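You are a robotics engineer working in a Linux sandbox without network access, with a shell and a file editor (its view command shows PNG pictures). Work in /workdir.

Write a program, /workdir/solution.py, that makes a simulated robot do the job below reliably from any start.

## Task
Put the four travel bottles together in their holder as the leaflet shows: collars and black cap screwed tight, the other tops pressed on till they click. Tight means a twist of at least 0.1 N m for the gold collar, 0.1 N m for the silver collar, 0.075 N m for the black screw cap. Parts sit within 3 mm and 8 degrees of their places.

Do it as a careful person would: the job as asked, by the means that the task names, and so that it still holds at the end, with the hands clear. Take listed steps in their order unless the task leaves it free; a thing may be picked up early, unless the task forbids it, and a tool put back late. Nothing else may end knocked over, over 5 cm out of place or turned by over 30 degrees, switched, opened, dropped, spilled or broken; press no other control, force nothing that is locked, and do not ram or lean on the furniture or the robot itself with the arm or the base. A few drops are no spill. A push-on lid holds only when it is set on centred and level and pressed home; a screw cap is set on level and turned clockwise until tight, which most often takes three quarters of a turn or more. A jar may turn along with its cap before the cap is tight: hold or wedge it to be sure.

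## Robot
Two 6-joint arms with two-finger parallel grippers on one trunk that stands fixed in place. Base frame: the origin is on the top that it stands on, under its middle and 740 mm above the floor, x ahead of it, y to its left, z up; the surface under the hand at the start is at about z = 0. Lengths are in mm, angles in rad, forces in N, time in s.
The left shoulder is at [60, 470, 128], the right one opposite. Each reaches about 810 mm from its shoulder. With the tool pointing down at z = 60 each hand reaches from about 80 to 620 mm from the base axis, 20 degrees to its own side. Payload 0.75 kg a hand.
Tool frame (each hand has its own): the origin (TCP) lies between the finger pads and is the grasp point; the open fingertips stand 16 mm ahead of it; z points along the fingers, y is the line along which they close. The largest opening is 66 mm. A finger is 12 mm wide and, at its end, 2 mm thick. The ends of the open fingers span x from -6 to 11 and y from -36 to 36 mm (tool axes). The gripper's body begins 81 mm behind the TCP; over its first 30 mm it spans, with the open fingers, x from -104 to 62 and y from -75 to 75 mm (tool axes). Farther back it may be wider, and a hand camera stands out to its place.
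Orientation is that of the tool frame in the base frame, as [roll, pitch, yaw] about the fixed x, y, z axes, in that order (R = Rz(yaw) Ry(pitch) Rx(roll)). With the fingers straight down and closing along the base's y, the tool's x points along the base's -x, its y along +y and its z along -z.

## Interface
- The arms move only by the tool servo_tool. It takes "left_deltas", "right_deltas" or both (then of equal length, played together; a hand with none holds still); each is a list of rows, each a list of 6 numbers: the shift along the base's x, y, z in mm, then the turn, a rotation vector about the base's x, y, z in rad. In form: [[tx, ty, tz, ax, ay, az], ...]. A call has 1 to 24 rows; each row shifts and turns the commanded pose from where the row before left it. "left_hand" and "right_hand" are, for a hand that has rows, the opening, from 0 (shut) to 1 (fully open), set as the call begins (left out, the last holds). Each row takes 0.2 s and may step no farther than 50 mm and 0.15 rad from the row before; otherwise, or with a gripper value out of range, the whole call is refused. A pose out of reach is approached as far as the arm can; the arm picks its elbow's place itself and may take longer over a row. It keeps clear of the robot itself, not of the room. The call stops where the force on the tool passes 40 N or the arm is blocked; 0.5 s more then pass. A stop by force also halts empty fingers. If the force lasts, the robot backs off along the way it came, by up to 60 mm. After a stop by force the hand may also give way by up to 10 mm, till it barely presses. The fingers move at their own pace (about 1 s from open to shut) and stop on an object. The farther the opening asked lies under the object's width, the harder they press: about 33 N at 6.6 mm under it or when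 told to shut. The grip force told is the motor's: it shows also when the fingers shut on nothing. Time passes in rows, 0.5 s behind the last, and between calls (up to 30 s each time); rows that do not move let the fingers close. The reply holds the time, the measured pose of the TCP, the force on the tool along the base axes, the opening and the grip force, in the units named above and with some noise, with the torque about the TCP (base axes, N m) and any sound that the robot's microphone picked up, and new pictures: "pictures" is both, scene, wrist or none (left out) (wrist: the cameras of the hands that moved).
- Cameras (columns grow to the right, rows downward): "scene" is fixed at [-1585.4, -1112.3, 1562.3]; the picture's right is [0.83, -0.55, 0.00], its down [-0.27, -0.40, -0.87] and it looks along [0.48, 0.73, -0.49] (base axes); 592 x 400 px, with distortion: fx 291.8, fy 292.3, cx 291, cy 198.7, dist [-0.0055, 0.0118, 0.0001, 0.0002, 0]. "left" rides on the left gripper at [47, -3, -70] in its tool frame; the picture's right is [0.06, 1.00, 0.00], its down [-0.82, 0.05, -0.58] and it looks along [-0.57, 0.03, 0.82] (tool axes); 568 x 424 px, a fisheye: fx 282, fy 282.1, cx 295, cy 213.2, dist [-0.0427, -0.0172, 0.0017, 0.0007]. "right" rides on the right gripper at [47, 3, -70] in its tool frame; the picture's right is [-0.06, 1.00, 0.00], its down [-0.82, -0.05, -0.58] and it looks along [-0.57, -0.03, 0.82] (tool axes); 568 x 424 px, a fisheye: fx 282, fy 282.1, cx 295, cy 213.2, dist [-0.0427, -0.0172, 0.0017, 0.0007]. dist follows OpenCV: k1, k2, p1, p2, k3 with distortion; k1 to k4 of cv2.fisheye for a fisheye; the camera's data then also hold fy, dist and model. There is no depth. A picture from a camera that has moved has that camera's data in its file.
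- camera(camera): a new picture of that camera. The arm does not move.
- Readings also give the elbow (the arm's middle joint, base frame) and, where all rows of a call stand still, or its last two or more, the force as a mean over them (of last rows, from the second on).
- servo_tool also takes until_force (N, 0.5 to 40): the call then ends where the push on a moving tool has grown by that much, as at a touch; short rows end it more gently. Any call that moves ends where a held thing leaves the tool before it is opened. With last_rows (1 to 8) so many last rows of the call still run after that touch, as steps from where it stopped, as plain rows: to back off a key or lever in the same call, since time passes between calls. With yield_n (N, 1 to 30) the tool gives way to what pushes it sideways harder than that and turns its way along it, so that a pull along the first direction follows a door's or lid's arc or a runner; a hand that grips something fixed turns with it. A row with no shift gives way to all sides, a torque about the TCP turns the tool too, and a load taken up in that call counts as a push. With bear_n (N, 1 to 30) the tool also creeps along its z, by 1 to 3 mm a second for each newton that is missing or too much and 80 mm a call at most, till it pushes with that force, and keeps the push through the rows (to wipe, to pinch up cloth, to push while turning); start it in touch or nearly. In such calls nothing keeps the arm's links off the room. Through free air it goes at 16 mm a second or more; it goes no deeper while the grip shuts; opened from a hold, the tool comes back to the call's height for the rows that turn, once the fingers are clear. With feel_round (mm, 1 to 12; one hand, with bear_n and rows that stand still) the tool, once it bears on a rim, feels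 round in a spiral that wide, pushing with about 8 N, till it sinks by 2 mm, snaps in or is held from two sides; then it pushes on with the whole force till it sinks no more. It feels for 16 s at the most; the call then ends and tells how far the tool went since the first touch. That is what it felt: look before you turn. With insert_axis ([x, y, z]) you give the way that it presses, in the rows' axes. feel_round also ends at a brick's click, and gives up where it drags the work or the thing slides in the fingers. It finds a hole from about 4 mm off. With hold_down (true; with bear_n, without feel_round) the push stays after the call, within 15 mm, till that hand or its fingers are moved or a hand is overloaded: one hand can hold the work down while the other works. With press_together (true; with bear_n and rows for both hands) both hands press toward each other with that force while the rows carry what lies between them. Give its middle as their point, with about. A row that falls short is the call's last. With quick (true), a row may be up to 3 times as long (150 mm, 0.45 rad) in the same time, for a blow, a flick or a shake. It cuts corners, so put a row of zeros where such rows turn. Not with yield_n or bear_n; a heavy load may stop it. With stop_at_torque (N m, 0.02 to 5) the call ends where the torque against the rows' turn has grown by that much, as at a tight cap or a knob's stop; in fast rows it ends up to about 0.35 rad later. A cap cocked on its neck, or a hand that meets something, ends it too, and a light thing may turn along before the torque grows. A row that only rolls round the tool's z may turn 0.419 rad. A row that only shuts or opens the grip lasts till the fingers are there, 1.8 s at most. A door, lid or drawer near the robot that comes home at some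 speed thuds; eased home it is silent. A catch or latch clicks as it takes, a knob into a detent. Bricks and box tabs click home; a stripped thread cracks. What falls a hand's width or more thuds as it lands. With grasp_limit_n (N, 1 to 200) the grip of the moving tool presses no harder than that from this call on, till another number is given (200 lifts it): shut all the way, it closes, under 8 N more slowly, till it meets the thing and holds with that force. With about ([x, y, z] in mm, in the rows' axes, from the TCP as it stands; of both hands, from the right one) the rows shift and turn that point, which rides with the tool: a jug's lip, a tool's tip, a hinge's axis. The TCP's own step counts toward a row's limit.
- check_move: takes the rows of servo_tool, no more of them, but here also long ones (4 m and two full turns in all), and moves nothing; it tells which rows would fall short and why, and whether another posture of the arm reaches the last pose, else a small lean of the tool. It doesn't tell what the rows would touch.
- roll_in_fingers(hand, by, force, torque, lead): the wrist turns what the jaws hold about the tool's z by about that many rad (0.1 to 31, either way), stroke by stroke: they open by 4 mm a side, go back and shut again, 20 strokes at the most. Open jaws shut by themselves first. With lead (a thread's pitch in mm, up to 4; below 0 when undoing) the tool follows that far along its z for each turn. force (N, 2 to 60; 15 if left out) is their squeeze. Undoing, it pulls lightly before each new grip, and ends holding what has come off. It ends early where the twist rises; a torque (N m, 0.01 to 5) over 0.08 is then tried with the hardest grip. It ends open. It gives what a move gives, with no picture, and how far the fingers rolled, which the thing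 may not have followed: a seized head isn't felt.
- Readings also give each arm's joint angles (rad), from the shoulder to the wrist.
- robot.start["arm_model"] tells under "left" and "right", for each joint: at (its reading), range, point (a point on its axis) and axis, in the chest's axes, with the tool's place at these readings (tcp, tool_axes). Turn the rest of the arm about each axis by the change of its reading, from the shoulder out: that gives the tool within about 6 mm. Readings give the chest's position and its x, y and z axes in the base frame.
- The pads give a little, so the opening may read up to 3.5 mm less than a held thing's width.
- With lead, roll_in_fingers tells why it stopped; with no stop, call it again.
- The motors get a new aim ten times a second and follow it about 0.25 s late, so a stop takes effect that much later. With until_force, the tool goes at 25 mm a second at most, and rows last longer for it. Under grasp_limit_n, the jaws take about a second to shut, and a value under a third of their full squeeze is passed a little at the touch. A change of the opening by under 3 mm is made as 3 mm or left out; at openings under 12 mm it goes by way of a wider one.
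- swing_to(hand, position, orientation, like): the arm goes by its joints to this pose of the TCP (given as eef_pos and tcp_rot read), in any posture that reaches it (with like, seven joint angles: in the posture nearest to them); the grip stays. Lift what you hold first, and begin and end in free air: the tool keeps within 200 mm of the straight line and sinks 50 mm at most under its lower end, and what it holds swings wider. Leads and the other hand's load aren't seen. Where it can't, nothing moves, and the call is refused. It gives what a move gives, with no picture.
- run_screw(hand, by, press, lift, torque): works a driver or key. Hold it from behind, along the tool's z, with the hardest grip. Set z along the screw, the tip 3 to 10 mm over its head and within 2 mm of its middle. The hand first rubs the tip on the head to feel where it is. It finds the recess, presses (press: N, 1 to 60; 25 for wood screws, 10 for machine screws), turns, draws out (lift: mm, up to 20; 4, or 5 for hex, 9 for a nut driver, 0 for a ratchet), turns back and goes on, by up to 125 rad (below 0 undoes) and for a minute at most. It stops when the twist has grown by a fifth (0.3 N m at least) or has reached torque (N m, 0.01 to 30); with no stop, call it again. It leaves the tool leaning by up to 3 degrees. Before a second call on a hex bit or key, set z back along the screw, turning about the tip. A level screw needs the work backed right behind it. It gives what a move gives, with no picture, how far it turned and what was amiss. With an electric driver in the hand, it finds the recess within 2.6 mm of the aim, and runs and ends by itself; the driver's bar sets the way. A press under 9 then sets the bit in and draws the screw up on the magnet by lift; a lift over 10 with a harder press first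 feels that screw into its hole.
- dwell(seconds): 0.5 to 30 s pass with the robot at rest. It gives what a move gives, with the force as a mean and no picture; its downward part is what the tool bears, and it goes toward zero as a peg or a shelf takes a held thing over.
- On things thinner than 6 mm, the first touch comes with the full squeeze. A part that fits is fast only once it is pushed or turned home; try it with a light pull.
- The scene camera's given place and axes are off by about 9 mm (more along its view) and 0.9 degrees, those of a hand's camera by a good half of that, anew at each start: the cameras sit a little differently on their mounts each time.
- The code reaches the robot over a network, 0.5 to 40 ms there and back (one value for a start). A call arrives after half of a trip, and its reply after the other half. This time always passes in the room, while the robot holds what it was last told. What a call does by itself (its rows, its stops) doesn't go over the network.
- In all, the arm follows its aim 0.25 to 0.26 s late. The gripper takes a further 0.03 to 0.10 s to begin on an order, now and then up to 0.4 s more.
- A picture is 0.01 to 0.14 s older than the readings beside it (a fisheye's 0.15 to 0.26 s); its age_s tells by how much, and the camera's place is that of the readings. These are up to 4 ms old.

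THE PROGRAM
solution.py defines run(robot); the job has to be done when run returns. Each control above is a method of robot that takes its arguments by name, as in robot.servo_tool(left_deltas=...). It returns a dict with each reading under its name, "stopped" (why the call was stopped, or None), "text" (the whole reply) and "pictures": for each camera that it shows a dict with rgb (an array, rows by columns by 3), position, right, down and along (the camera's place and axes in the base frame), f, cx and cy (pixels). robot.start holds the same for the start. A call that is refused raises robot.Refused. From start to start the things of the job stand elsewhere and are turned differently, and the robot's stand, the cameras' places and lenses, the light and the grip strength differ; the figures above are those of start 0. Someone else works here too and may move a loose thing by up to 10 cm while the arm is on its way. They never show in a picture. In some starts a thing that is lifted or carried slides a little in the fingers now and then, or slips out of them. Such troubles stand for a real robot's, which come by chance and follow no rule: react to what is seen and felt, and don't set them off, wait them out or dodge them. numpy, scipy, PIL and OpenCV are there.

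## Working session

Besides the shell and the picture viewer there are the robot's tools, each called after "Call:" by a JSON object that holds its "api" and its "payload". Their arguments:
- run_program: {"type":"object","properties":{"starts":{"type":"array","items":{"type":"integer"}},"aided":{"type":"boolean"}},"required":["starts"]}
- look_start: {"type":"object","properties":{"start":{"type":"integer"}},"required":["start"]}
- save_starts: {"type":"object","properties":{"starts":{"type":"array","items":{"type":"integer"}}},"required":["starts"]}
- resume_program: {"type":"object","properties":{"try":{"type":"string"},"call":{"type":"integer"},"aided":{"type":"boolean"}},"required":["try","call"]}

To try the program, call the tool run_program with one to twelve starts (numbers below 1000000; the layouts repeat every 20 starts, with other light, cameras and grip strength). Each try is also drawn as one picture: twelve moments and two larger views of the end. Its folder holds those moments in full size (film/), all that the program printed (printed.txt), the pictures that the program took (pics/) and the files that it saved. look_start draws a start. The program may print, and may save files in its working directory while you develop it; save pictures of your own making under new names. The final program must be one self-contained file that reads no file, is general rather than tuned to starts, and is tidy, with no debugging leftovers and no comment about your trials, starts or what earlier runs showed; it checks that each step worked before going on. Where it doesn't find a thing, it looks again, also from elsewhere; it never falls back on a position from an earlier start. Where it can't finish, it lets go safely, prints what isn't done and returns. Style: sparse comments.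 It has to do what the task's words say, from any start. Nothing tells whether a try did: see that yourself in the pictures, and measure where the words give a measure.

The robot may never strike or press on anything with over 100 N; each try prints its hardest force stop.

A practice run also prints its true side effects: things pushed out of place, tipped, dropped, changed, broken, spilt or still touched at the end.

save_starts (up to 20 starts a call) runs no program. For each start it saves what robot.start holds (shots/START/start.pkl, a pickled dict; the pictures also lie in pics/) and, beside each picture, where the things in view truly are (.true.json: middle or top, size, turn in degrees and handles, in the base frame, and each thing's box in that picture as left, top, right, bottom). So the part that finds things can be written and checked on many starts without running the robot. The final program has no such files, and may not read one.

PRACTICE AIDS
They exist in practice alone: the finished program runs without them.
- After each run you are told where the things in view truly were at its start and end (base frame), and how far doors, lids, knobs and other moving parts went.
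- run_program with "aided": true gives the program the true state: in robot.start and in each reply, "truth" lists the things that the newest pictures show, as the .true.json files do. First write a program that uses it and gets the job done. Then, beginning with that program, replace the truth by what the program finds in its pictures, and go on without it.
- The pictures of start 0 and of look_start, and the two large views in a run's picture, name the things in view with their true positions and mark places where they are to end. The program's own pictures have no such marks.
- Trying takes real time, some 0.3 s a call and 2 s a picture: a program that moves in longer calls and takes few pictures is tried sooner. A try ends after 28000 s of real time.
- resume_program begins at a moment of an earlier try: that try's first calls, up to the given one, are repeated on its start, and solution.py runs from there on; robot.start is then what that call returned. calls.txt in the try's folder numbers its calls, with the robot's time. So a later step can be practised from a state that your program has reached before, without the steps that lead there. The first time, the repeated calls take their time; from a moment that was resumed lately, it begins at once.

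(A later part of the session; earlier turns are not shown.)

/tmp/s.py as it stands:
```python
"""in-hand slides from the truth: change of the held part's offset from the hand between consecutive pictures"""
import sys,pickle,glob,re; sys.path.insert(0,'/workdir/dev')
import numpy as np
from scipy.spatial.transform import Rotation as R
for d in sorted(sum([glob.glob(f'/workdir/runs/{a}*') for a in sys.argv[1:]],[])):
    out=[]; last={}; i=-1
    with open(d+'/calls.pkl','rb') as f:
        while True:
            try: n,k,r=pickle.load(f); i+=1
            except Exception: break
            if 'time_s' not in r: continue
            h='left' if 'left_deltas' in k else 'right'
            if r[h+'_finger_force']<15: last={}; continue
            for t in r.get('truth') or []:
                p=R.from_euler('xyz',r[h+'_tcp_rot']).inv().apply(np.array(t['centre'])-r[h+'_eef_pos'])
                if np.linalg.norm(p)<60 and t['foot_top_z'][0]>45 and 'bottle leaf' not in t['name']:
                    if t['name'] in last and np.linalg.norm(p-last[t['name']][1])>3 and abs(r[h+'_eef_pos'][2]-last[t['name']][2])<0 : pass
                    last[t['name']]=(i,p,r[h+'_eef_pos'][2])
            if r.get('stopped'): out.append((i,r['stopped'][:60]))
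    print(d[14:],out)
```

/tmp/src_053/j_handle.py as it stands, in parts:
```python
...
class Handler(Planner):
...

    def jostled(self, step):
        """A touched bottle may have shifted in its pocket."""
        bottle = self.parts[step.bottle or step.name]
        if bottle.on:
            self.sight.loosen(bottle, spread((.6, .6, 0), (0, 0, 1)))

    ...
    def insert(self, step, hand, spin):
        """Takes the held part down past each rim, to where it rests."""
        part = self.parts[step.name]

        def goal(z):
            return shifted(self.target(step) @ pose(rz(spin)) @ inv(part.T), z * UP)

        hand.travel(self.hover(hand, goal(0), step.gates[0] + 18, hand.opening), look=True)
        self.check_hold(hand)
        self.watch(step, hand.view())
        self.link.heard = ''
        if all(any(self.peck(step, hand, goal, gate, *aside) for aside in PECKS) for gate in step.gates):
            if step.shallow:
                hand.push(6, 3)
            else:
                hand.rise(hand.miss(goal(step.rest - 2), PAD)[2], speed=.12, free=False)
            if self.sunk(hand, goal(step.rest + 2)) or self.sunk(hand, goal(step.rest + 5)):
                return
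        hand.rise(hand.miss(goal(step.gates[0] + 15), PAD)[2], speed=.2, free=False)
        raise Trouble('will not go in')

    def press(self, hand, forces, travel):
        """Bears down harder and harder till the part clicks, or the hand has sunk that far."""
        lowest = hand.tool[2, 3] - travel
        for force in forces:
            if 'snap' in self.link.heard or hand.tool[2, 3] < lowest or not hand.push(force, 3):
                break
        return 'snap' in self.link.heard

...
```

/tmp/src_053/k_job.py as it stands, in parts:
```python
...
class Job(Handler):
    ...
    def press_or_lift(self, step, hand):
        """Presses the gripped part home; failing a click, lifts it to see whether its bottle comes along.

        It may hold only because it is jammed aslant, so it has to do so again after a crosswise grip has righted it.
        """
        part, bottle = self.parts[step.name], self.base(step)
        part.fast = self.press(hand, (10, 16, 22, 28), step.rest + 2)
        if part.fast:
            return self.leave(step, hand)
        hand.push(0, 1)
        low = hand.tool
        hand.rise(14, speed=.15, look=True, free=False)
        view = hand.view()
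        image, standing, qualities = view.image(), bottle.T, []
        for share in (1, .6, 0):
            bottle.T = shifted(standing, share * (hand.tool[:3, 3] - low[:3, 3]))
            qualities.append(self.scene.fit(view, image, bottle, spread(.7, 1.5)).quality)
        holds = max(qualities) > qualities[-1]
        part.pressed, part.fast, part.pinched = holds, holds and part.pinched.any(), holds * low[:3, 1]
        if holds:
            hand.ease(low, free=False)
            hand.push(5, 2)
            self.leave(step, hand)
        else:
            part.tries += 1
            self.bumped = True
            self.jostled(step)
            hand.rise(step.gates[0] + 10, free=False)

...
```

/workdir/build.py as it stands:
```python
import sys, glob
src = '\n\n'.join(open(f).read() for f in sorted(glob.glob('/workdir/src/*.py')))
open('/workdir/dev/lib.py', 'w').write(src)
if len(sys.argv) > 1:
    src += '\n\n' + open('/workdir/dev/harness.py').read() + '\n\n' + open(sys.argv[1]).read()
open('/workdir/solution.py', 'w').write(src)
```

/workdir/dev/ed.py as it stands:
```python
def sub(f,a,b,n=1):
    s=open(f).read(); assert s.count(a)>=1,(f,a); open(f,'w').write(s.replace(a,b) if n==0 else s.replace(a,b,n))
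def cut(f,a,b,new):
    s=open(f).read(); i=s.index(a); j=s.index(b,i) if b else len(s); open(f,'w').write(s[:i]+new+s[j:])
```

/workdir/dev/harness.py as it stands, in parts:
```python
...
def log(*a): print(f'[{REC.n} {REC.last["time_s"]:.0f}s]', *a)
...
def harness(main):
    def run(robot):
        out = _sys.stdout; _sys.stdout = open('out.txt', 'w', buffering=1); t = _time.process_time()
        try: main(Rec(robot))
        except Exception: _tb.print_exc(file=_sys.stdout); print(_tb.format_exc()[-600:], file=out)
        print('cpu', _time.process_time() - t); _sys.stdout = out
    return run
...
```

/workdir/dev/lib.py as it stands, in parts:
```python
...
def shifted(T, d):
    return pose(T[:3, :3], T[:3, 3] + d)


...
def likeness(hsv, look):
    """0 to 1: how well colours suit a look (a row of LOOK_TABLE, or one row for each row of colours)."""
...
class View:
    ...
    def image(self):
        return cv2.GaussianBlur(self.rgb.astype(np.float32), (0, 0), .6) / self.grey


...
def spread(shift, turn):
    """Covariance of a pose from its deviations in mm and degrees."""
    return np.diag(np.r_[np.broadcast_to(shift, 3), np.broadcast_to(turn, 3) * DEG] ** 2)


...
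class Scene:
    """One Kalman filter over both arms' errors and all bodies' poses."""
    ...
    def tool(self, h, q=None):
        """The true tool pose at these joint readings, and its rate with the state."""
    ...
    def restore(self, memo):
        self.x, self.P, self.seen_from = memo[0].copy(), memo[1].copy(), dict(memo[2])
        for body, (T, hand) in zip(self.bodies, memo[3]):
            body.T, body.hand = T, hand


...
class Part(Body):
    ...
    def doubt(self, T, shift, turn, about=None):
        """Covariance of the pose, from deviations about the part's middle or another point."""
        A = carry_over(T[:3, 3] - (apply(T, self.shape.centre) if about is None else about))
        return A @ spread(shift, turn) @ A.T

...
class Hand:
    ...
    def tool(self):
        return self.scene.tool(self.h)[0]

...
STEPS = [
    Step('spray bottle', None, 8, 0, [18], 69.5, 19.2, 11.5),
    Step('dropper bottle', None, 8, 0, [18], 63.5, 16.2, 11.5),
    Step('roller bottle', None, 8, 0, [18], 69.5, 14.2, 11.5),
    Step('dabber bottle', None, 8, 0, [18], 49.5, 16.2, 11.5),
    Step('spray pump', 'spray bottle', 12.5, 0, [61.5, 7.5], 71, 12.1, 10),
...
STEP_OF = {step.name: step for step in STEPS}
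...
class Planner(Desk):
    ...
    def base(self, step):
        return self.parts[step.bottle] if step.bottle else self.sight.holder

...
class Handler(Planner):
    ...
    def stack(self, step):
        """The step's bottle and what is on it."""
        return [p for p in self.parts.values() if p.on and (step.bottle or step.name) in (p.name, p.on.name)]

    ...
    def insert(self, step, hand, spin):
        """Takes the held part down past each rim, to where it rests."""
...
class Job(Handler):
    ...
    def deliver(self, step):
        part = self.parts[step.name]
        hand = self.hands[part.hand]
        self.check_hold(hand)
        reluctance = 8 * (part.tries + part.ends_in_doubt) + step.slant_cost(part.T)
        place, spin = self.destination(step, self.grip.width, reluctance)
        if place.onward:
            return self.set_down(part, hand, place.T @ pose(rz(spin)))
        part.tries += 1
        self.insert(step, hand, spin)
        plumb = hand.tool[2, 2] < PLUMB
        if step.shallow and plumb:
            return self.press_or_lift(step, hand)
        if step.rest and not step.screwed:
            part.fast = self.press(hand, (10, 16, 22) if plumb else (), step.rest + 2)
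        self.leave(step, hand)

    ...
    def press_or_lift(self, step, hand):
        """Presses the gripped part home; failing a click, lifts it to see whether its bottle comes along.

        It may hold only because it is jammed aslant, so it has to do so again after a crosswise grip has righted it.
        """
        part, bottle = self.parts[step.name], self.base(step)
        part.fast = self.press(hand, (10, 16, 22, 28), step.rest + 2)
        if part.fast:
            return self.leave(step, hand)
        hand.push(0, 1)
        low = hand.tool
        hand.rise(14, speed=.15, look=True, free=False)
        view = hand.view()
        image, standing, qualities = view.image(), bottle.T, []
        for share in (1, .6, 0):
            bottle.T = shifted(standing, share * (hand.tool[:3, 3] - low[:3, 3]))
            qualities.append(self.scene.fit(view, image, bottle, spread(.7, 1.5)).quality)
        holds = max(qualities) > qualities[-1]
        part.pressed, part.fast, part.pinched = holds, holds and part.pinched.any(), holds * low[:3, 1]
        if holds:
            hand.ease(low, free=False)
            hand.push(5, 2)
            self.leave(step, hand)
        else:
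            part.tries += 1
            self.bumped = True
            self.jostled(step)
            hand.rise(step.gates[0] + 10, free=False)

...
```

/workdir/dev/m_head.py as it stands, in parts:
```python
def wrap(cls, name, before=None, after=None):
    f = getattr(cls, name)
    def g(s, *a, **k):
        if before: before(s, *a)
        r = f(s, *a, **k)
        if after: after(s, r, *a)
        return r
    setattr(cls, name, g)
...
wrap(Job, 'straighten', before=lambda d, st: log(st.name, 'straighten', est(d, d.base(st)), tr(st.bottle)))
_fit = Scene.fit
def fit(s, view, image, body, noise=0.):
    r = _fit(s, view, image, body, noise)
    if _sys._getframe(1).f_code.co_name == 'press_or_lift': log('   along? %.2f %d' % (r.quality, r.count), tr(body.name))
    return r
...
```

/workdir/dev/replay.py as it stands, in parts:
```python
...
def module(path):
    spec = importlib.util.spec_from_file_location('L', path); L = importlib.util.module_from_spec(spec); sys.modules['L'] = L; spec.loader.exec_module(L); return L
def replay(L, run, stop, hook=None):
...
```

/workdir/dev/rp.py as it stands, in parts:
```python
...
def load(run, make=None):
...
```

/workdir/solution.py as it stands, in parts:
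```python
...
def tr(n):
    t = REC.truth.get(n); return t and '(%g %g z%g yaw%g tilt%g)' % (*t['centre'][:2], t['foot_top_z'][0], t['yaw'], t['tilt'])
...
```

```bash
cd /workdir && grep -l "along?" runs/*/out.txt; ls -d /tmp/src_*; cat > /tmp/a1.py <<'E'
import sys; sys.path.insert(0,'/workdir/dev')
from at import *
import glob,re
run=sys.argv[1]
src='\n\n'.join(open(f).read() for f in sorted(glob.glob('/tmp/src_%s/*.py'%sys.argv[2]))); open('/tmp/libx%s.py'%run,'w').write(src)
L=module('/tmp/libx%s.py'%run); tp=[]; out=[]
ns=sorted({int(x) for x in re.findall(r'\[(\d+) \d+s\]    along',open('/workdir/runs/%s/out.txt'%run).read())})
f0=L.Scene.fit; seen=set()
def fit(s,view,image,body,noise=0.):
    fr=sys._getframe(1)
    if fr.f_code.co_name in('press_or_lift','tug') and tp[0].n not in seen:
        seen.add(tp[0].n); l=fr.f_locals; job=l['self']; step=l['step']
        lift=l['hand'].tool[:3,3]-l['low'][:3,3]; T0=body.T; body.T=l['standing']
        link=s.link; rb=link.robot; link.robot=None
        pickle.dump((s,view,lift,step.name,step.bottle,[p.name for p in job.stack(step)],{t['name']:t for t in link.reply['truth']}),open('/tmp/along_%s_%d.pkl'%(run,tp[0].n),'wb'))
        link.robot=rb; body.T=T0
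    return f0(s,view,image,body,noise)
L.Scene.fit=fit
replay(L,run,ns[-1]+1,tp.append)
E
(for s in 301 304; do python /tmp/a1.py 053_start$s 053; done) & (for s in 305 306; do python /tmp/a1.py 053_start$s 053; done); wait; ls /tmp/along_*
```

```text
runs/038_start260/out.txt
runs/038_start261/out.txt
runs/038_start263/out.txt
runs/038_start265/out.txt
runs/039_start260/out.txt
runs/041_start298/out.txt
runs/053_start301/out.txt
runs/053_start304/out.txt
runs/053_start305/out.txt
runs/053_start306/out.txt
/tmp/src_014
/tmp/src_015
/tmp/src_017
/tmp/src_020
/tmp/src_028
/tmp/src_031
/tmp/src_031b
/tmp/src_032
/tmp/src_033
/tmp/src_033b
/tmp/src_034
/tmp/src_035
/tmp/src_037
/tmp/src_038
/tmp/src_039
/tmp/src_040
/tmp/src_041
/tmp/src_042
/tmp/src_053
/tmp/src_old
/tmp/src_t
diverged at 53
Stopped ('left'). Not in place: roller bottle, dabber bottle, spray pump, pipette, roller ball, glass stopper, gold collar, silver collar, black screw cap, spray head, red bulb, blue cap
diverged at 53
Stopped ('left'). Not in place: roller bottle, dabber bottle, spray pump, pipette, roller ball, glass stopper, gold collar, silver collar, black screw cap, spray head, red bulb, blue cap
diverged at 59
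Stopped ('left'). Not in place: roller bottle, dabber bottle, spray pump, pipette, roller ball, glass stopper, gold collar, silver collar, black screw cap, spray head, red bulb, blue cap
diverged at 75
Stopped ('right'). Not in place: roller bottle, dabber bottle, spray pump, pipette, roller ball, glass stopper, gold collar, silver collar, black screw cap, spray head, red bulb, blue capls: cannot access '/tmp/along_*': No such file or directory
```

```bash
cd /workdir && python - <<'E'
s=open('/tmp/a1.py').read()
s=s.replace("ns=sorted(","if 'roller bottle take' not in open('/workdir/runs/%s/out.txt'%run).read(): L.STEPS[:]=[s for s in L.STEPS if s.name in ('spray bottle', 'dropper bottle', 'spray pump', 'gold collar', 'spray head', 'blue cap')]\nns=sorted(")
s=s.replace("open('/tmp/libx%s.py'%run,'w').write(src)","""
if run[:3]=='053': src+='\\n\\ndef log(*a): pass\\n'+open('/workdir/dev/m_job.py').read().split("wrap(Sight, 'find'")[0]+'START=%s\\nMODE ='%run[-3:]+open('/workdir/dev/m_head.py').read().split('MODE =',1)[1].replace('run = harness(run)','')
open('/tmp/libx%s.py'%run,'w').write(src)""")
open('/tmp/a1.py','w').write(s)
E
(for s in 301 304; do python /tmp/a1.py 053_start$s 053; done;  python /tmp/a1.py 041_start298 041) & (for s in 305 306; do python /tmp/a1.py 053_start$s 053; done); wait; ls /tmp/along_*
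```

```text
/tmp/along_041_start298_450.pkl
/tmp/along_053_start301_205.pkl
/tmp/along_053_start301_236.pkl
/tmp/along_053_start301_251.pkl
/tmp/along_053_start304_193.pkl
/tmp/along_053_start304_208.pkl
/tmp/along_053_start305_194.pkl
/tmp/along_053_start306_238.pkl
/tmp/along_053_start306_253.pkl
```

```bash
cd /workdir && cat > /tmp/a2.py <<'E'
import sys; sys.path.insert(0,'/workdir/dev')
from at import *
import glob,cv2
L=module('/workdir/dev/lib.py'); ims=[]
for f in sorted(glob.glob('/tmp/along_*.pkl')):
    s,view,lift,name,bottle,stack,truth=pickle.load(open(f,'rb')); B={b.name:b for b in s.bodies}; image=view.image()
    print(f[11:-4],name,'lift',lift,'true rise',truth[bottle]['foot_top_z'][0]-8)
    T0={n:B[n].T for n in stack}
    for n in stack:
        row=[]
        for share in (1,.75,.5,0):
            for m in stack: B[m].T=L.shifted(T0[m],share*lift)
            r=s.fit(view,image,B[n],B[n].doubt(B[n].T,(.7,.7,1),1)); row.append('%.2f %3d s%2.0f'%(r.quality,r.count,r.surprise))
        print('   %-14s'%n,' | '.join(row))
    ims.append(view.rgb if hasattr(view,'rgb') else None)
print(view.__dict__.keys())
if ims[0] is not None:
    ims=[cv2.resize(np.asarray(i)[120:360,180:420],None,fx=1.6,fy=1.6) for i in ims]
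    cv2.imwrite('/tmp/t.png',np.vstack([np.hstack(ims[k:k+3]) for k in (0,3,6)])[...,::-1])
E
python /tmp/a2.py
```

```text
041_start298_450 spray head lift [ 0.3  -0.01 15.19] true rise 17.0
   spray bottle   0.91  59 s 1 | 0.88  55 s 6 | 0.69  50 s17 | 0.65  52 s 3
   gold collar    0.89  53 s 1 | 0.89  53 s 6 | 0.88  55 s16 | 0.18  73 s 9
   spray pump     0.00   0 s 0 | 0.00   0 s 0 | 0.00   0 s 0 | 0.00   0 s 0
053_start301_205 spray head lift [-0.56  0.58 12.56] true rise 0.0
   spray bottle   0.60  49 s 3 | 0.96  41 s16 | 0.94  40 s 9 | 0.96  38 s 1
   gold collar    0.83  55 s21 | 0.88  59 s15 | 0.91  65 s10 | 0.91  61 s 2
   spray pump     0.00   0 s 0 | 0.00   0 s 0 | 0.00   0 s 0 | 0.00   0 s 0
053_start301_236 spray head lift [-0.57  0.64 11.85] true rise 12.0
   spray bottle   0.81  53 s 0 | 0.79  51 s 2 | 0.86  51 s 5 | 0.73  49 s15
   gold collar    0.92  40 s 1 | 0.91  42 s 2 | 0.89  42 s 7 | 0.87  42 s21
   spray pump     0.00   0 s 0 | 0.00   0 s 0 | 0.00   0 s 0 | 0.00   0 s 0
053_start301_251 spray head lift [-0.76  0.86 13.11] true rise 13.0
   spray bottle   0.76  51 s 2 | 0.71  52 s 4 | 0.70  51 s10 | 0.64  50 s24
   gold collar    0.93  42 s 1 | 0.93  41 s 4 | 0.93  43 s10 | 0.86  42 s30
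   spray pump     0.00   0 s 0 | 0.00   0 s 0 | 0.00   0 s 0 | 0.00   0 s 0
053_start304_193 spray head lift [-0.88  0.37 10.73] true rise 11.0
   spray bottle   0.98  35 s 1 | 0.96  36 s 1 | 0.97  35 s 3 | 0.90  33 s 4
   gold collar    0.95  31 s 0 | 0.94  31 s 1 | 0.93  32 s 3 | 0.87  32 s 8
   spray pump     0.00   0 s 0 | 0.00   0 s 0 | 0.00   0 s 0 | 0.00   0 s 0
053_start304_208 spray head lift [-0.64  0.66 12.52] true rise 13.0
   spray bottle   0.96  50 s 5 | 0.96  48 s 8 | 0.92  49 s17 | 0.72  44 s10
   gold collar    0.73  39 s 5 | 0.74  39 s12 | 0.73  39 s20 | 0.08  46 s 3
   spray pump     0.00   0 s 0 | 0.00   0 s 0 | 0.00   0 s 0 | 0.00   0 s 0
053_start305_194 spray head lift [ 0.42 -0.78 10.36] true rise 9.0
   spray bottle   0.96  44 s 3 | 0.94  44 s 1 | 0.91  46 s 3 | 0.85  46 s18
   gold collar    0.90  57 s 1 | 0.90  52 s 1 | 0.91  49 s 5 | 0.89  50 s23
   spray pump     0.00   0 s 0 | 0.00   0 s 0 | 0.00   0 s 0 | 0.00   0 s 0
053_start306_238 blue cap lift [-1.23 -0.55  9.26] true rise 10.0
   spray bottle   0.93  29 s 1 | 0.93  30 s 3 | 0.89  30 s 6 | 0.91  28 s13
   gold collar    0.00   0 s 0 | 0.00   0 s 0 | 0.00   0 s 0 | 0.00   0 s 0
   spray head     0.14  15 s 1 | 0.00   0 s 0 | 0.00   0 s 0 | 0.00   0 s 0
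   spray pump     0.00   0 s 0 | 0.00   0 s 0 | 0.00   0 s 0 | 0.00   0 s 0
053_start306_253 blue cap lift [-0.62 -0.77 11.24] true rise 11.0
   spray bottle   0.94  52 s 1 | 0.97  48 s 3 | 0.96  47 s 8 | 0.83  45 s 6
   gold collar    0.00  21 s 0 | 0.00  23 s 0 | 0.00  23 s 0 | 0.00  29 s 0
   spray head     0.00   0 s 0 | 0.00   0 s 0 | 0.00   0 s 0 | 0.00   0 s 0
   spray pump     0.00   0 s 0 | 0.00   0 s 0 | 0.00   0 s 0 | 0.00   0 s 0
dict_keys(['rgb', 'lens', 'h', 'joints', 'openings', 'grey'])
```

```bash
cd /workdir && python - <<'E'
import sys; sys.path.insert(0,'dev')
from ed import *
sub('src/k_job.py','''        view = hand.view()
        image, standing, qualities = view.image(), bottle.T, []
        for share in (1, .6, 0):
            bottle.T = shifted(standing, share * (hand.tool[:3, 3] - low[:3, 3]))
            qualities.append(self.scene.fit(view, image, bottle, spread(.7, 1.5)).quality)
        holds = max(qualities) > qualities[-1]
''','''        view = hand.view()
        holds = self.likeness(step, view, hand.tool[:3, 3] - low[:3, 3]) > self.likeness(step, view, 0)
''')
sub('src/k_job.py','''        part, bottle = self.parts[step.name], self.base(step)
        part.fast = self.press(''','''        part = self.parts[step.name]
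        part.fast = self.press(''')
sub('src/j_handle.py','''    def jostled(self, step):
''','''    def likeness(self, step, view, shift):
        """How well the view agrees with the step's bottle, and all on it, having moved by that much."""
        memo, image, stack = self.scene.memo(), view.image(), self.stack(step)
        for part in stack:
            part.T = shifted(part.T, shift)
        fits = [self.scene.fit(view, image, part, part.doubt(part.T, (.7, .7, 1), 1)) for part in stack]
        self.scene.restore(memo)
        return sum(fit.quality - fit.surprise / 60 for fit in fits)

    def jostled(self, step):
''')
E
sed -n '/spray head take/,$p' runs/053_start304/out.txt | cut -c1-170 | head -24; grep -c "" src/*.py | tail -3
```

```text
[162 299s] spray head take right 0 [529 -218 z-0 tilt0] (528 -217 z0 yaw150 tilt0)
[176 332s]   set down [164 34 z0 tilt0] (164 35 z0 yaw119 tilt0)
[176 332s] spray head take left 0 [164 34 z0 tilt0] (164 35 z0 yaw119 tilt0)
   TEXT 190 heard: snap
[191 362s]   press False F[ 5 -2 22] M[ 0.05  0.1  -0.05] op 12.5 26N
[193 364s]    along? 0.99 36 (289 160 z19 yaw90 tilt1)
[193 364s]    along? 0.95 36 (289 160 z19 yaw90 tilt1)
[193 364s]    along? 0.90 32 (289 160 z19 yaw90 tilt1)
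[198 371s]   left  [-0.4  0.6  3. ] (290 161 z99 yaw157 tilt2) (290 160 z8 yaw90 tilt0)
[198 371s] spray head take left 0 [290 160 z102 tilt0] (290 161 z99 yaw157 tilt2)
[200 377s]     unseen spray head (290 161 z99 yaw157 tilt2)
[206 386s]   press False F[ 3 -1 21] M[-0.25 -0.06 -0.01] op 12.9 26N
[208 388s]    along? 0.94 51 (289 161 z21 yaw90 tilt2)
[208 388s]    along? 0.92 49 (289 161 z21 yaw90 tilt2)
[208 388s]    along? 0.73 43 (289 161 z21 yaw90 tilt2)
[213 394s]   left FAST [-0.1  0.1 -0. ] (290 160 z99 yaw158 tilt3) (290 160 z8 yaw90 tilt0)
[213 394s] spray head tug True (290 160 z99 yaw158 tilt3) (290 160 z8 yaw90 tilt0)
[213 394s]   end? [-0.81  0.58 -0.  ]
[214 399s]   end: [-0.81  0.58 -0.  ]
[214 399s] blue cap take left -52 [450 -92 z17 tilt90] (450 -90 z0 yaw-35 tilt90)
[227 422s]     unseen blue cap (291 162 z128 yaw14 tilt1)
[227 422s]     in hand off [2.  0.  1.8] 0deg [291 161 z129 tilt1] (291 162 z128 yaw14 tilt1)
[228 424s]     unseen blue cap (290 161 z116 yaw15 tilt1)
[228 424s]     in hand off [2.  0.  1.8] 0deg [290 160 z117 tilt1] (290 161 z116 yaw15 tilt1)
src/i_plan.py:202
src/j_handle.py:240
src/k_job.py:289
```

```bash
cd /workdir && python build.py dev/m_job.py && python - <<'E'
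import sys; sys.path.insert(0,'dev')
from ed import *
for f in ('dev/m_job.py','dev/m_head.py'):
    cut(f,'_fit = Scene.fit','''wrap(Job, 'tug\'''','''wrap(Job, 'likeness', after=lambda d, r, st, *a: log('   along? %.2f' % r, tr(st.bottle)))
''')
E
python build.py dev/m_job.py && cp -r src /tmp/src_054 && cat > /tmp/a3.py <<'E'
import sys; sys.path.insert(0,'/workdir/dev')
from at import *
import glob,types
L=module('/workdir/dev/lib.py')
for f in sorted(glob.glob('/tmp/along_*.pkl')):
    s,view,lift,name,bottle,stack,truth=pickle.load(open(f,'rb')); j=object.__new__(L.Job); j.scene=s; j.parts={b.name:b for b in s.bodies[3:]}
    print(f[11:-4],truth[bottle]['foot_top_z'][0]-8,'%.2f %.2f'%(j.likeness(L.STEP_OF[name],view,lift),j.likeness(L.STEP_OF[name],view,0)))
E
python /tmp/a3.py; cd /tmp/w/start260 && timeout 500 python -c "
import sys; sys.path.insert(0,'/workdir/dev'); from replay import *; replay(module('/workdir/solution.py'),'038_start260',45)"; cat out.txt | tail -3
```

```text
041_start298_450 17.0 1.76 0.63
053_start301_205 0.0 1.02 1.82
053_start301_236 12.0 1.71 0.99
053_start301_251 13.0 1.64 0.60
053_start304_193 11.0 1.91 1.58
053_start304_208 13.0 1.52 0.58
053_start305_194 9.0 1.80 1.06
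053_start306_238 10.0 1.02 0.70
053_start306_253 11.0 0.92 0.73
diverged at 27
[42 112s]   left  [-0.2 -0.8 -0. ] (290 9 z8 yaw180 tilt0) None
[42 112s] dropper bottle take right 0 [233 16 z-0 tilt0] (235 13 z0 yaw124 tilt0)
```

Call:
{"api": "run_program", "payload": {"starts": [307,308,309,310,311,312,313,314,315,316,318,319], "aided": true}}

```text
start 307: the program ran to its end; ended at 1018 s after 569 calls; force stops 0; side effects: none; picture: runs/054_start307/film.png
truly, at the start (base frame, mm): spray bottle middle [295.0, 356.0, 37.0], turned 131.0 degrees; dropper bottle middle [353.0, 4.0, 34.0], turned -24.0 degrees; roller bottle middle [179.0, 307.0, 37.0], turned -55.0 degrees; dabber bottle middle [239.0, -101.0, 27.0], turned 12.0 degrees; spray pump middle [350.0, -253.0, 51.0], turned -90.0 degrees; pipette middle [350.0, -298.0, 49.0], turned -90.0 degrees; gold collar middle [225.0, -354.0, 7.0], turned 102.0 degrees; spray head middle [392.0, -303.0, 7.0], turned -63.0 degrees; blue cap middle [387.0, -195.0, 17.0], turned 100.0 degrees; silver collar middle [178.0, -95.0, 7.0], turned 170.0 degrees; red bulb middle [239.0, 102.0, 9.0], turned 158.0 degrees; roller ball middle [406.0, -94.0, 7.0], turned -123.0 degrees; black screw cap middle [239.0, -43.0, 11.0], turned 84.0 degrees; glass stopper middle [350.0, -388.0, 64.0], turned -90.0 degrees; bottle leaflet middle [575.0, 5.0, 133.0], turned -83.0 degrees; perfume box middle [670.0, -440.0, 63.0], turned -89.0 degrees
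truly, at the end (base frame, mm): spray bottle middle [290.0, 60.0, 45.0], turned 90.0 degrees; dropper bottle middle [290.0, -5.0, 42.0], turned 0.0 degrees; roller bottle middle [290.0, -63.0, 45.0], turned -92.0 degrees; dabber bottle middle [290.0, -120.0, 35.0], turned 0.0 degrees; blue cap middle [290.0, 60.0, 98.0], turned 48.0 degrees; silver collar middle [290.0, -5.0, 74.0], turned -29.0 degrees; red bulb middle [290.0, -5.0, 98.0], turned -29.0 degrees; black screw cap middle [290.0, -63.0, 87.0], turned 14.0 degrees; glass stopper middle [290.0, -120.0, 56.0], turned -30.0 degrees

start 308: the program ran to its end; ended at 896 s after 520 calls; force stops 0; side effects: none; picture: runs/054_start308/film.png
truly, at the start (base frame, mm): spray bottle middle [199.0, 188.0, 37.0], turned -68.0 degrees; dropper bottle middle [181.0, 358.0, 34.0], turned -105.0 degrees; roller bottle middle [237.0, 64.0, 37.0], turned -87.0 degrees; dabber bottle middle [376.0, 214.0, 27.0], turned 151.0 degrees; spray pump middle [350.0, -253.0, 51.0], turned -90.0 degrees; pipette middle [350.0, -298.0, 49.0], turned -90.0 degrees; gold collar middle [355.0, 44.0, 7.0], turned 55.0 degrees; spray head middle [220.0, -126.0, 7.0], turned -124.0 degrees; blue cap middle [259.0, -253.0, 17.0], turned 12.0 degrees; silver collar middle [421.0, 311.0, 7.0], turned 65.0 degrees; red bulb middle [317.0, 166.0, 9.0], turned 34.0 degrees; roller ball middle [222.0, -102.0, 7.0], turned 180.0 degrees; black screw cap middle [183.0, -405.0, 11.0], turned 60.0 degrees; glass stopper middle [350.0, -388.0, 64.0], turned -90.0 degrees; bottle leaflet middle [523.0, -36.0, 133.0], turned -91.0 degrees
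truly, at the end (base frame, mm): spray bottle middle [290.0, 60.0, 45.0], turned -90.0 degrees; dropper bottle middle [289.0, -5.0, 42.0], turned -90.0 degrees; roller bottle middle [290.0, -63.0, 45.0], turned -92.0 degrees; dabber bottle middle [290.0, -120.0, 35.0], turned -179.0 degrees; gold collar middle [290.0, 60.0, 80.0], turned -54.0 degrees; blue cap middle [290.0, 60.0, 98.0], turned 179.0 degrees; silver collar middle [289.0, -5.0, 74.0], turned -153.0 degrees; red bulb middle [289.0, -5.0, 98.0], turned -169.0 degrees; black screw cap middle [290.0, -63.0, 87.0], turned 163.0 degrees; glass stopper middle [290.0, -120.0, 56.0], turned -60.0 degrees

start 309: the program ran to its end; ended at 931 s after 540 calls; force stops 0; side effects: none; picture: runs/054_start309/film.png
truly, at the start (base frame, mm): spray bottle middle [264.0, 329.0, 37.0], turned -110.0 degrees; dropper bottle middle [364.0, 298.0, 34.0], turned -175.0 degrees; roller bottle middle [413.0, 318.0, 37.0], turned 10.0 degrees; dabber bottle middle [342.0, 232.0, 27.0], turned -107.0 degrees; spray pump middle [350.0, -153.0, 51.0], turned -90.0 degrees; gold collar middle [53.0, -141.0, 7.0], turned 51.0 degrees; spray head middle [107.0, -185.0, 7.0], turned 35.0 degrees; blue cap middle [369.0, 51.0, 17.0], turned -127.0 degrees; silver collar middle [419.0, 130.0, 7.0], turned -37.0 degrees; red bulb middle [212.0, 227.0, 9.0], turned 33.0 degrees; roller ball middle [441.0, 23.0, 7.0], turned -140.0 degrees; black screw cap middle [277.0, -231.0, 11.0], turned -104.0 degrees; glass stopper middle [350.0, -288.0, 64.0], turned -90.0 degrees; bottle leaflet middle [580.0, 50.0, 133.0], turned -94.0 degrees
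truly, at the end (base frame, mm): spray bottle middle [290.0, 160.0, 45.0], turned -90.0 degrees; dropper bottle middle [290.0, 95.0, 42.0], turned 179.0 degrees; roller bottle middle [290.0, 37.0, 45.0], turned -1.0 degrees; dabber bottle middle [290.0, -20.0, 35.0], turned -90.0 degrees; blue cap middle [290.0, 160.0, 98.0], turned 15.0 degrees; silver collar middle [290.0, 95.0, 74.0], turned 128.0 degrees; black screw cap middle [290.0, 37.0, 87.0], turned 143.0 degrees; glass stopper middle [290.0, -20.0, 56.0], turned -46.0 degrees

start 310: the program ran to its end; ended at 990 s after 560 calls; force stops 0; side effects: none; picture: runs/054_start310/film.png
truly, at the start (base frame, mm): spray bottle middle [248.0, 466.0, 37.0], turned 15.0 degrees; dropper bottle middle [328.0, 304.0, 34.0], turned -85.0 degrees; roller bottle middle [333.0, 59.0, 37.0], turned 55.0 degrees; dabber bottle middle [78.0, 49.0, 27.0], turned 57.0 degrees; spray pump middle [300.0, -152.0, 51.0], turned -90.0 degrees; pipette middle [300.0, -197.0, 49.0], turned -90.0 degrees; gold collar middle [123.0, 158.0, 7.0], turned 119.0 degrees; spray head middle [397.0, -124.0, 7.0], turned -132.0 degrees; blue cap middle [384.0, -260.0, 17.0], turned -86.0 degrees; silver collar middle [401.0, 343.0, 7.0], turned -147.0 degrees; red bulb middle [272.0, 274.0, 9.0], turned -144.0 degrees; roller ball middle [315.0, -88.0, 7.0], turned 162.0 degrees; black screw cap middle [138.0, -175.0, 11.0], turned 121.0 degrees; glass stopper middle [300.0, -287.0, 64.0], turned -90.0 degrees; perfume box middle [620.0, -418.0, 63.0], turned -92.0 degrees; perfume box middle [620.0, -496.0, 55.0], turned -88.0 degrees
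truly, at the end (base frame, mm): spray bottle middle [240.0, 160.0, 45.0], turned 1.0 degrees; dropper bottle middle [240.0, 94.0, 42.0], turned -90.0 degrees; roller bottle middle [240.0, 37.0, 45.0], turned -1.0 degrees; dabber bottle middle [240.0, -20.0, 35.0], turned 180.0 degrees; blue cap middle [240.0, 160.0, 98.0], turned -163.0 degrees; silver collar middle [240.0, 94.0, 74.0], turned -14.0 degrees; red bulb middle [240.0, 95.0, 98.0], turned 14.0 degrees; black screw cap middle [240.0, 37.0, 87.0], turned -164.0 degrees; glass stopper middle [240.0, -20.0, 56.0], turned -106.0 degrees; perfume box middle [620.0, -496.0, 55.0], turned -88.0 degrees; perfume box middle [620.0, -418.0, 63.0], turned -92.0 degrees; perfume box middle [620.0, -340.0, 63.0], turned -89.0 degrees

start 311: the program ran to its end; ended at 1049 s after 588 calls; force stops 0; side effects: none; picture: runs/054_start311/film.png
truly, at the start (base frame, mm): spray bottle middle [231.0, 231.0, 37.0], turned 109.0 degrees; dropper bottle middle [83.0, 89.0, 34.0], turned 32.0 degrees; roller bottle middle [472.0, 44.0, 37.0], turned 58.0 degrees; dabber bottle middle [325.0, 447.0, 27.0], turned 22.0 degrees; spray pump middle [350.0, -203.0, 51.0], turned -90.0 degrees; pipette middle [350.0, -248.0, 49.0], turned -90.0 degrees; gold collar middle [186.0, -67.0, 7.0], turned 95.0 degrees; spray head middle [299.0, -326.0, 7.0], turned -137.0 degrees; blue cap middle [421.0, -102.0, 17.0], turned -173.0 degrees; silver collar middle [342.0, -38.0, 7.0], turned 165.0 degrees; red bulb middle [342.0, 45.0, 9.0], turned 143.0 degrees; roller ball middle [458.0, -197.0, 7.0], turned -122.0 degrees; black screw cap middle [172.0, -261.0, 11.0], turned -123.0 degrees; glass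 stopper middle [350.0, -338.0, 64.0], turned -90.0 degrees; bottle leaflet middle [602.0, 22.0, 133.0], turned -91.0 degrees
truly, at the end (base frame, mm): spray bottle middle [290.0, 110.0, 45.0], turned 90.0 degrees; dropper bottle middle [290.0, 45.0, 42.0], turned -90.0 degrees; roller bottle middle [290.0, -13.0, 45.0], turned -1.0 degrees; dabber bottle middle [289.0, -70.0, 35.0], turned 0.0 degrees; blue cap middle [290.0, 110.0, 98.0], turned 20.0 degrees; silver collar middle [290.0, 45.0, 74.0], turned -156.0 degrees; red bulb middle [290.0, 45.0, 98.0], turned 98.0 degrees; black screw cap middle [290.0, -13.0, 87.0], turned -55.0 degrees; glass stopper middle [289.0, -70.0, 56.0], turned -61.0 degrees

start 312: the program ran to its end; ended at 914 s after 533 calls; force stops 0; side effects: none; picture: runs/054_start312/film.png
truly, at the start (base frame, mm): spray bottle middle [211.0, 337.0, 37.0], turned 132.0 degrees; dropper bottle middle [372.0, 242.0, 34.0], turned 95.0 degrees; roller bottle middle [324.0, 101.0, 37.0], turned -160.0 degrees; dabber bottle middle [342.0, -55.0, 27.0], turned 150.0 degrees; spray pump middle [300.0, -303.0, 51.0], turned -90.0 degrees; pipette middle [300.0, -348.0, 49.0], turned -90.0 degrees; gold collar middle [374.0, -253.0, 7.0], turned 103.0 degrees; spray head middle [389.0, -4.0, 7.0], turned 115.0 degrees; blue cap middle [226.0, -489.0, 17.0], turned -172.0 degrees; silver collar middle [337.0, 36.0, 7.0], turned 142.0 degrees; red bulb middle [156.0, -59.0, 9.0], turned 63.0 degrees; roller ball middle [287.0, -112.0, 7.0], turned 44.0 degrees; black screw cap middle [248.0, -270.0, 11.0], turned -142.0 degrees; glass stopper middle [300.0, -438.0, 64.0], turned -90.0 degrees; bottle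 leaflet middle [549.0, -80.0, 133.0], turned -90.0 degrees
truly, at the end (base frame, mm): spray bottle middle [240.0, 10.0, 45.0], turned 90.0 degrees; dropper bottle middle [239.0, -55.0, 42.0], turned 90.0 degrees; roller bottle middle [240.0, -113.0, 45.0], turned 179.0 degrees; dabber bottle middle [239.0, -170.0, 35.0], turned -180.0 degrees; pipette middle [240.0, -56.0, 55.0], turned -35.0 degrees; gold collar middle [240.0, 10.0, 80.0], turned -54.0 degrees; spray head middle [239.0, 11.0, 106.0], turned 114.0 degrees; blue cap middle [240.0, 10.0, 98.0], turned -8.0 degrees; silver collar middle [239.0, -55.0, 74.0], turned -87.0 degrees; red bulb middle [240.0, -56.0, 98.0], turned -29.0 degrees; roller ball middle [240.0, -113.0, 86.0], turned 49.0 degrees; black screw cap middle [240.0, -113.0, 87.0], turned 146.0 degrees; glass stopper middle [239.0, -170.0, 56.0], turned -47.0 degrees; perfume box middle [620.0, -490.0, 63.0], turned -89.0 degrees; perfume box middle [620.0, -568.0, 63.0], turned -92.0 degrees

start 313: the program ran to its end; ended at 900 s after 518 calls; force stops 0; side effects: none; picture: runs/054_start313/film.png
truly, at the start (base frame, mm): spray bottle middle [376.0, 277.0, 37.0], turned 96.0 degrees; dropper bottle middle [434.0, 254.0, 34.0], turned 47.0 degrees; roller bottle middle [99.0, 130.0, 37.0], turned 81.0 degrees; dabber bottle middle [319.0, 218.0, 27.0], turned -146.0 degrees; spray pump middle [350.0, -203.0, 51.0], turned -90.0 degrees; pipette middle [350.0, -248.0, 49.0], turned -90.0 degrees; gold collar middle [476.0, -310.0, 7.0], turned -95.0 degrees; spray head middle [226.0, -337.0, 7.0], turned 128.0 degrees; blue cap middle [104.0, 7.0, 17.0], turned 113.0 degrees; silver collar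 middle [352.0, 31.0, 7.0], turned 141.0 degrees; red bulb middle [159.0, 31.0, 9.0], turned 84.0 degrees; roller ball middle [399.0, -94.0, 7.0], turned -92.0 degrees; black screw cap middle [361.0, -40.0, 11.0], turned 120.0 degrees; glass stopper middle [350.0, -338.0, 64.0], turned -90.0 degrees; bottle leaflet middle [563.0, 3.0, 133.0], turned -92.0 degrees
truly, at the end (base frame, mm): spray bottle middle [290.0, 110.0, 45.0], turned 90.0 degrees; dropper bottle middle [290.0, 45.0, 42.0], turned 0.0 degrees; roller bottle middle [290.0, -13.0, 45.0], turned 89.0 degrees; dabber bottle middle [289.0, -71.0, 35.0], turned 180.0 degrees; blue cap middle [290.0, 110.0, 98.0], turned -148.0 degrees; silver collar middle [290.0, 45.0, 74.0], turned -104.0 degrees; black screw cap middle [290.0, -13.0, 87.0], turned -47.0 degrees; glass stopper middle [289.0, -71.0, 56.0], turned -72.0 degrees

start 314: the program ran to its end; ended at 929 s after 525 calls; force stops 0; side effects: none; picture: runs/054_start314/film.png
truly, at the start (base frame, mm): spray bottle middle [267.0, 322.0, 37.0], turned -32.0 degrees; dropper bottle middle [208.0, 148.0, 34.0], turned 59.0 degrees; roller bottle middle [396.0, -71.0, 37.0], turned 175.0 degrees; dabber bottle middle [352.0, 63.0, 27.0], turned -130.0 degrees; spray pump middle [350.0, -253.0, 51.0], turned -90.0 degrees; pipette middle [350.0, -298.0, 49.0], turned -90.0 degrees; gold collar middle [255.0, -439.0, 7.0], turned 122.0 degrees; spray head middle [354.0, -69.0, 7.0], turned 146.0 degrees; blue cap middle [297.0, -291.0, 17.0], turned -118.0 degrees; silver collar middle [312.0, 201.0, 7.0], turned -179.0 degrees; red bulb middle [358.0, 305.0, 9.0], turned -157.0 degrees; roller ball middle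 [163.0, -169.0, 7.0], turned -148.0 degrees; black screw cap middle [201.0, -94.0, 11.0], turned 76.0 degrees; glass stopper middle [350.0, -388.0, 64.0], turned -90.0 degrees; bottle leaflet middle [599.0, -30.0, 133.0], turned -90.0 degrees
truly, at the end (base frame, mm): spray bottle middle [290.0, 60.0, 45.0], turned -90.0 degrees; dropper bottle middle [290.0, -5.0, 42.0], turned 89.0 degrees; roller bottle middle [290.0, -63.0, 45.0], turned 179.0 degrees; dabber bottle middle [291.0, -120.0, 35.0], turned -90.0 degrees; blue cap middle [290.0, 60.0, 98.0], turned -111.0 degrees; silver collar middle [290.0, -5.0, 74.0], turned -21.0 degrees; black screw cap middle [290.0, -63.0, 87.0], turned -10.0 degrees; glass stopper middle [291.0, -120.0, 56.0], turned -44.0 degrees

start 315: the program ran to its end; ended at 927 s after 525 calls; force stops 0; side effects: none; picture: runs/054_start315/film.png
truly, at the start (base frame, mm): spray bottle middle [208.0, 336.0, 37.0], turned 169.0 degrees; dropper bottle middle [143.0, 102.0, 34.0], turned 129.0 degrees; roller bottle middle [297.0, 348.0, 37.0], turned 114.0 degrees; dabber bottle middle [190.0, 25.0, 27.0], turned 79.0 degrees; spray pump middle [350.0, -253.0, 51.0], turned -90.0 degrees; pipette middle [350.0, -298.0, 49.0], turned -90.0 degrees; gold collar middle [120.0, -282.0, 7.0], turned 158.0 degrees; spray head middle [363.0, -149.0, 7.0], turned -117.0 degrees; blue cap middle [313.0, -504.0, 17.0], turned -49.0 degrees; silver collar middle [339.0, -56.0, 7.0], turned -131.0 degrees; red bulb middle [418.0, 125.0, 9.0], turned -34.0 degrees; roller ball middle [439.0, -92.0, 7.0], turned -123.0 degrees; black screw cap middle [524.0, -367.0, 11.0], turned 43.0 degrees; glass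 stopper middle [350.0, -388.0, 64.0], turned -90.0 degrees; bottle leaflet middle [589.0, -81.0, 133.0], turned -91.0 degrees; perfume box middle [670.0, -440.0, 63.0], turned -89.0 degrees
truly, at the end (base frame, mm): spray bottle middle [290.0, 60.0, 45.0], turned 180.0 degrees; dropper bottle middle [290.0, -5.0, 42.0], turned -180.0 degrees; roller bottle middle [290.0, -63.0, 45.0], turned 88.0 degrees; dabber bottle middle [290.0, -120.0, 35.0], turned 91.0 degrees; blue cap middle [290.0, 60.0, 98.0], turned -178.0 degrees; silver collar middle [290.0, -5.0, 74.0], turned -88.0 degrees; black screw cap middle [290.0, -63.0, 87.0], turned -44.0 degrees; glass stopper middle [290.0, -120.0, 56.0], turned -14.0 degrees

start 316: the program ran to its end; ended at 904 s after 534 calls; force stops 0; side effects: none; picture: runs/054_start316/film.png
truly, at the start (base frame, mm): spray bottle middle [268.0, 239.0, 37.0], turned -104.0 degrees; dropper bottle middle [208.0, -10.0, 34.0], turned -152.0 degrees; roller bottle middle [254.0, 63.0, 37.0], turned -173.0 degrees; dabber bottle middle [406.0, 99.0, 27.0], turned -62.0 degrees; spray pump middle [350.0, -353.0, 51.0], turned -90.0 degrees; pipette middle [350.0, -398.0, 49.0], turned -90.0 degrees; gold collar middle [147.0, -103.0, 7.0], turned 171.0 degrees; spray head middle [215.0, -497.0, 7.0], turned 103.0 degrees; blue cap middle [200.0, -271.0, 17.0], turned 180.0 degrees; silver collar middle [233.0, 156.0, 7.0], turned 17.0 degrees; red bulb middle [401.0, -55.0, 9.0], turned -106.0 degrees; roller ball middle [262.0, -370.0, 7.0], turned 94.0 degrees; black screw cap middle [380.0, -2.0, 11.0], turned -62.0 degrees; glass stopper middle [350.0, -488.0, 64.0], turned -90.0 degrees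; bottle leaflet middle [605.0, -50.0, 133.0], turned -91.0 degrees
truly, at the end (base frame, mm): spray bottle middle [290.0, -40.0, 45.0], turned -90.0 degrees; dropper bottle middle [290.0, -105.0, 42.0], turned 180.0 degrees; roller bottle middle [290.0, -163.0, 45.0], turned 179.0 degrees; dabber bottle middle [290.0, -220.0, 35.0], turned 179.0 degrees; spray pump middle [291.0, -40.0, 63.0], turned 4.0 degrees; gold collar middle [290.0, -40.0, 80.0], turned -32.0 degrees; spray head middle [291.0, -40.0, 106.0], turned 165.0 degrees; blue cap middle [290.0, -40.0, 98.0], turned 155.0 degrees; silver collar middle [290.0, -105.0, 74.0], turned -34.0 degrees; red bulb middle [290.0, -106.0, 98.0], turned 164.0 degrees; black screw cap middle [290.0, -163.0, 87.0], turned -59.0 degrees; glass stopper middle [290.0, -220.0, 56.0], turned -46.0 degrees

start 318: the program ran to its end; ended at 990 s after 556 calls; force stops 0; side effects: none; picture: runs/054_start318/film.png
truly, at the start (base frame, mm): spray bottle middle [216.0, 223.0, 37.0], turned 34.0 degrees; dropper bottle middle [354.0, 323.0, 34.0], turned -166.0 degrees; roller bottle middle [282.0, -130.0, 37.0], turned 114.0 degrees; dabber bottle middle [57.0, 147.0, 27.0], turned 131.0 degrees; spray pump middle [250.0, -253.0, 51.0], turned -90.0 degrees; pipette middle [250.0, -298.0, 49.0], turned -90.0 degrees; gold collar middle [272.0, -496.0, 7.0], turned 171.0 degrees; spray head middle [89.0, -59.0, 7.0], turned 21.0 degrees; blue cap middle [11.0, -305.0, 17.0], turned 129.0 degrees; silver collar middle [277.0, -43.0, 7.0], turned -140.0 degrees; red bulb middle [241.0, 80.0, 9.0], turned -7.0 degrees; roller ball middle [339.0, -114.0, 7.0], turned -140.0 degrees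; black screw cap middle [106.0, -288.0, 11.0], turned 50.0 degrees; glass stopper middle [250.0, -388.0, 64.0], turned -90.0 degrees; bottle leaflet middle [496.0, -9.0, 133.0], turned -87.0 degrees; perfume box middle [570.0, -440.0, 63.0], turned -89.0 degrees
truly, at the end (base frame, mm): spray bottle middle [190.0, 60.0, 45.0], turned 0.0 degrees; dropper bottle middle [190.0, -5.0, 42.0], turned -180.0 degrees; roller bottle middle [190.0, -63.0, 45.0], turned 89.0 degrees; dabber bottle middle [190.0, -120.0, 35.0], turned 180.0 degrees; blue cap middle [190.0, 60.0, 98.0], turned -43.0 degrees; black screw cap middle [190.0, -63.0, 87.0], turned 164.0 degrees; glass stopper middle [190.0, -120.0, 56.0], turned -46.0 degrees; perfume box middle [570.0, -440.0, 63.0], turned -89.0 degrees; perfume box middle [570.0, -518.0, 63.0], turned -92.0 degrees; perfume box middle [570.0, -596.0, 55.0], turned -88.0 degrees

start 319: the program ran to its end; ended at 963 s after 538 calls; force stops 0; side effects: none; picture: runs/054_start319/film.png
truly, at the start (base frame, mm): spray bottle middle [360.0, 330.0, 37.0], turned -144.0 degrees; dropper bottle middle [274.0, 301.0, 34.0], turned -149.0 degrees; roller bottle middle [504.0, 321.0, 37.0], turned -52.0 degrees; dabber bottle middle [60.0, 95.0, 27.0], turned -126.0 degrees; spray pump middle [300.0, -203.0, 51.0], turned -90.0 degrees; pipette middle [300.0, -248.0, 49.0], turned -90.0 degrees; gold collar middle [469.0, -317.0, 7.0], turned 173.0 degrees; spray head middle [166.0, -291.0, 7.0], turned 137.0 degrees; blue cap middle [179.0, -55.0, 17.0], turned 102.0 degrees; silver collar middle [401.0, -62.0, 7.0], turned -34.0 degrees; red bulb middle [51.0, 254.0, 9.0], turned 44.0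 degrees; roller ball middle [303.0, 48.0, 7.0], turned -29.0 degrees; black screw cap middle [193.0, -162.0, 11.0], turned 147.0 degrees; glass stopper middle [300.0, -338.0, 64.0], turned -90.0 degrees; bottle leaflet middle [556.0, -71.0, 133.0], turned -90.0 degrees; perfume box middle [620.0, -390.0, 63.0], turned -89.0 degrees
truly, at the end (base frame, mm): spray bottle middle [240.0, 110.0, 45.0], turned 179.0 degrees; dropper bottle middle [240.0, 45.0, 42.0], turned 180.0 degrees; roller bottle middle [240.0, -13.0, 45.0], turned -91.0 degrees; dabber bottle middle [240.0, -70.0, 35.0], turned 0.0 degrees; blue cap middle [240.0, 110.0, 98.0], turned 4.0 degrees; silver collar middle [240.0, 45.0, 74.0], turned 172.0 degrees; black screw cap middle [240.0, -13.0, 87.0], turned 166.0 degrees; glass stopper middle [240.0, -70.0, 56.0], turned -45.0 degrees; perfume box middle [620.0, -468.0, 63.0], turned -92.0 degrees; perfume box middle [620.0, -546.0, 55.0], turned -88.0 degrees; perfume box middle [620.0, -390.0, 63.0], turned -89.0 degrees
```

```bash
cd /workdir; python dev/verdict.py 054; grep -c "along?" runs/054*/out.txt | grep -v ":0"; grep -h "straighten\|BAD STOCK\|NOT found\|STALE" runs/054*/out.txt
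```

```text
054_start307 DONE snaps 5 worst [0.  0.5 0. ] {} ['10.1', '10.1', '10.3'] [] []
054_start308 DONE snaps 5 worst [0.  0.5 0. ] {} ['10.5', '10.1', '9.2'] [] []
054_start309 DONE snaps 5 worst [0.  0.5 1. ] {} ['10.2', '10.2', '9.8'] [] []
054_start310 DONE snaps 5 worst [1.  0.5 1. ] {} ['10.5', '10.3', '10.3'] [] []
054_start311 DONE snaps 5 worst [1.  0.5 5. ] {'spray head': (1.0, 0.0, 5)} ['10.1', '10.4', '10.0'] [] ["Lost('not where it was')"]
054_start312 DONE snaps 5 worst [1.4 0.5 1. ] {} ['9.9', '10.0', '9.8'] [] []
054_start313 DONE snaps 5 worst [1.  0.5 1. ] {} ['10.1', '9.9', '10.1'] [] []
054_start314 DONE snaps 5 worst [1.  0.5 4. ] {'spray head': (0.0, 0.0, 4)} ['9.9', '10.1', '10.2'] [] []
054_start315 DONE snaps 5 worst [0.  0.5 0. ] {} ['10.3', '10.1', '10.0'] [] []
054_start316 DONE snaps 5 worst [1. 1. 4.] {'spray head': (1.0, -1.0, 4)} ['10.1', '10.3', '10.3'] [] ["Lost('not where it was')"]
054_start318 DONE snaps 5 worst [1.  0.5 8. ] {'spray head': (0.0, 0.0, 8)} ['10.3', '9.9', '9.8'] [] []
054_start319 DONE snaps 5 worst [1.  0.5 3. ] {} ['10.1', '10.5', '9.9'] [] []
```

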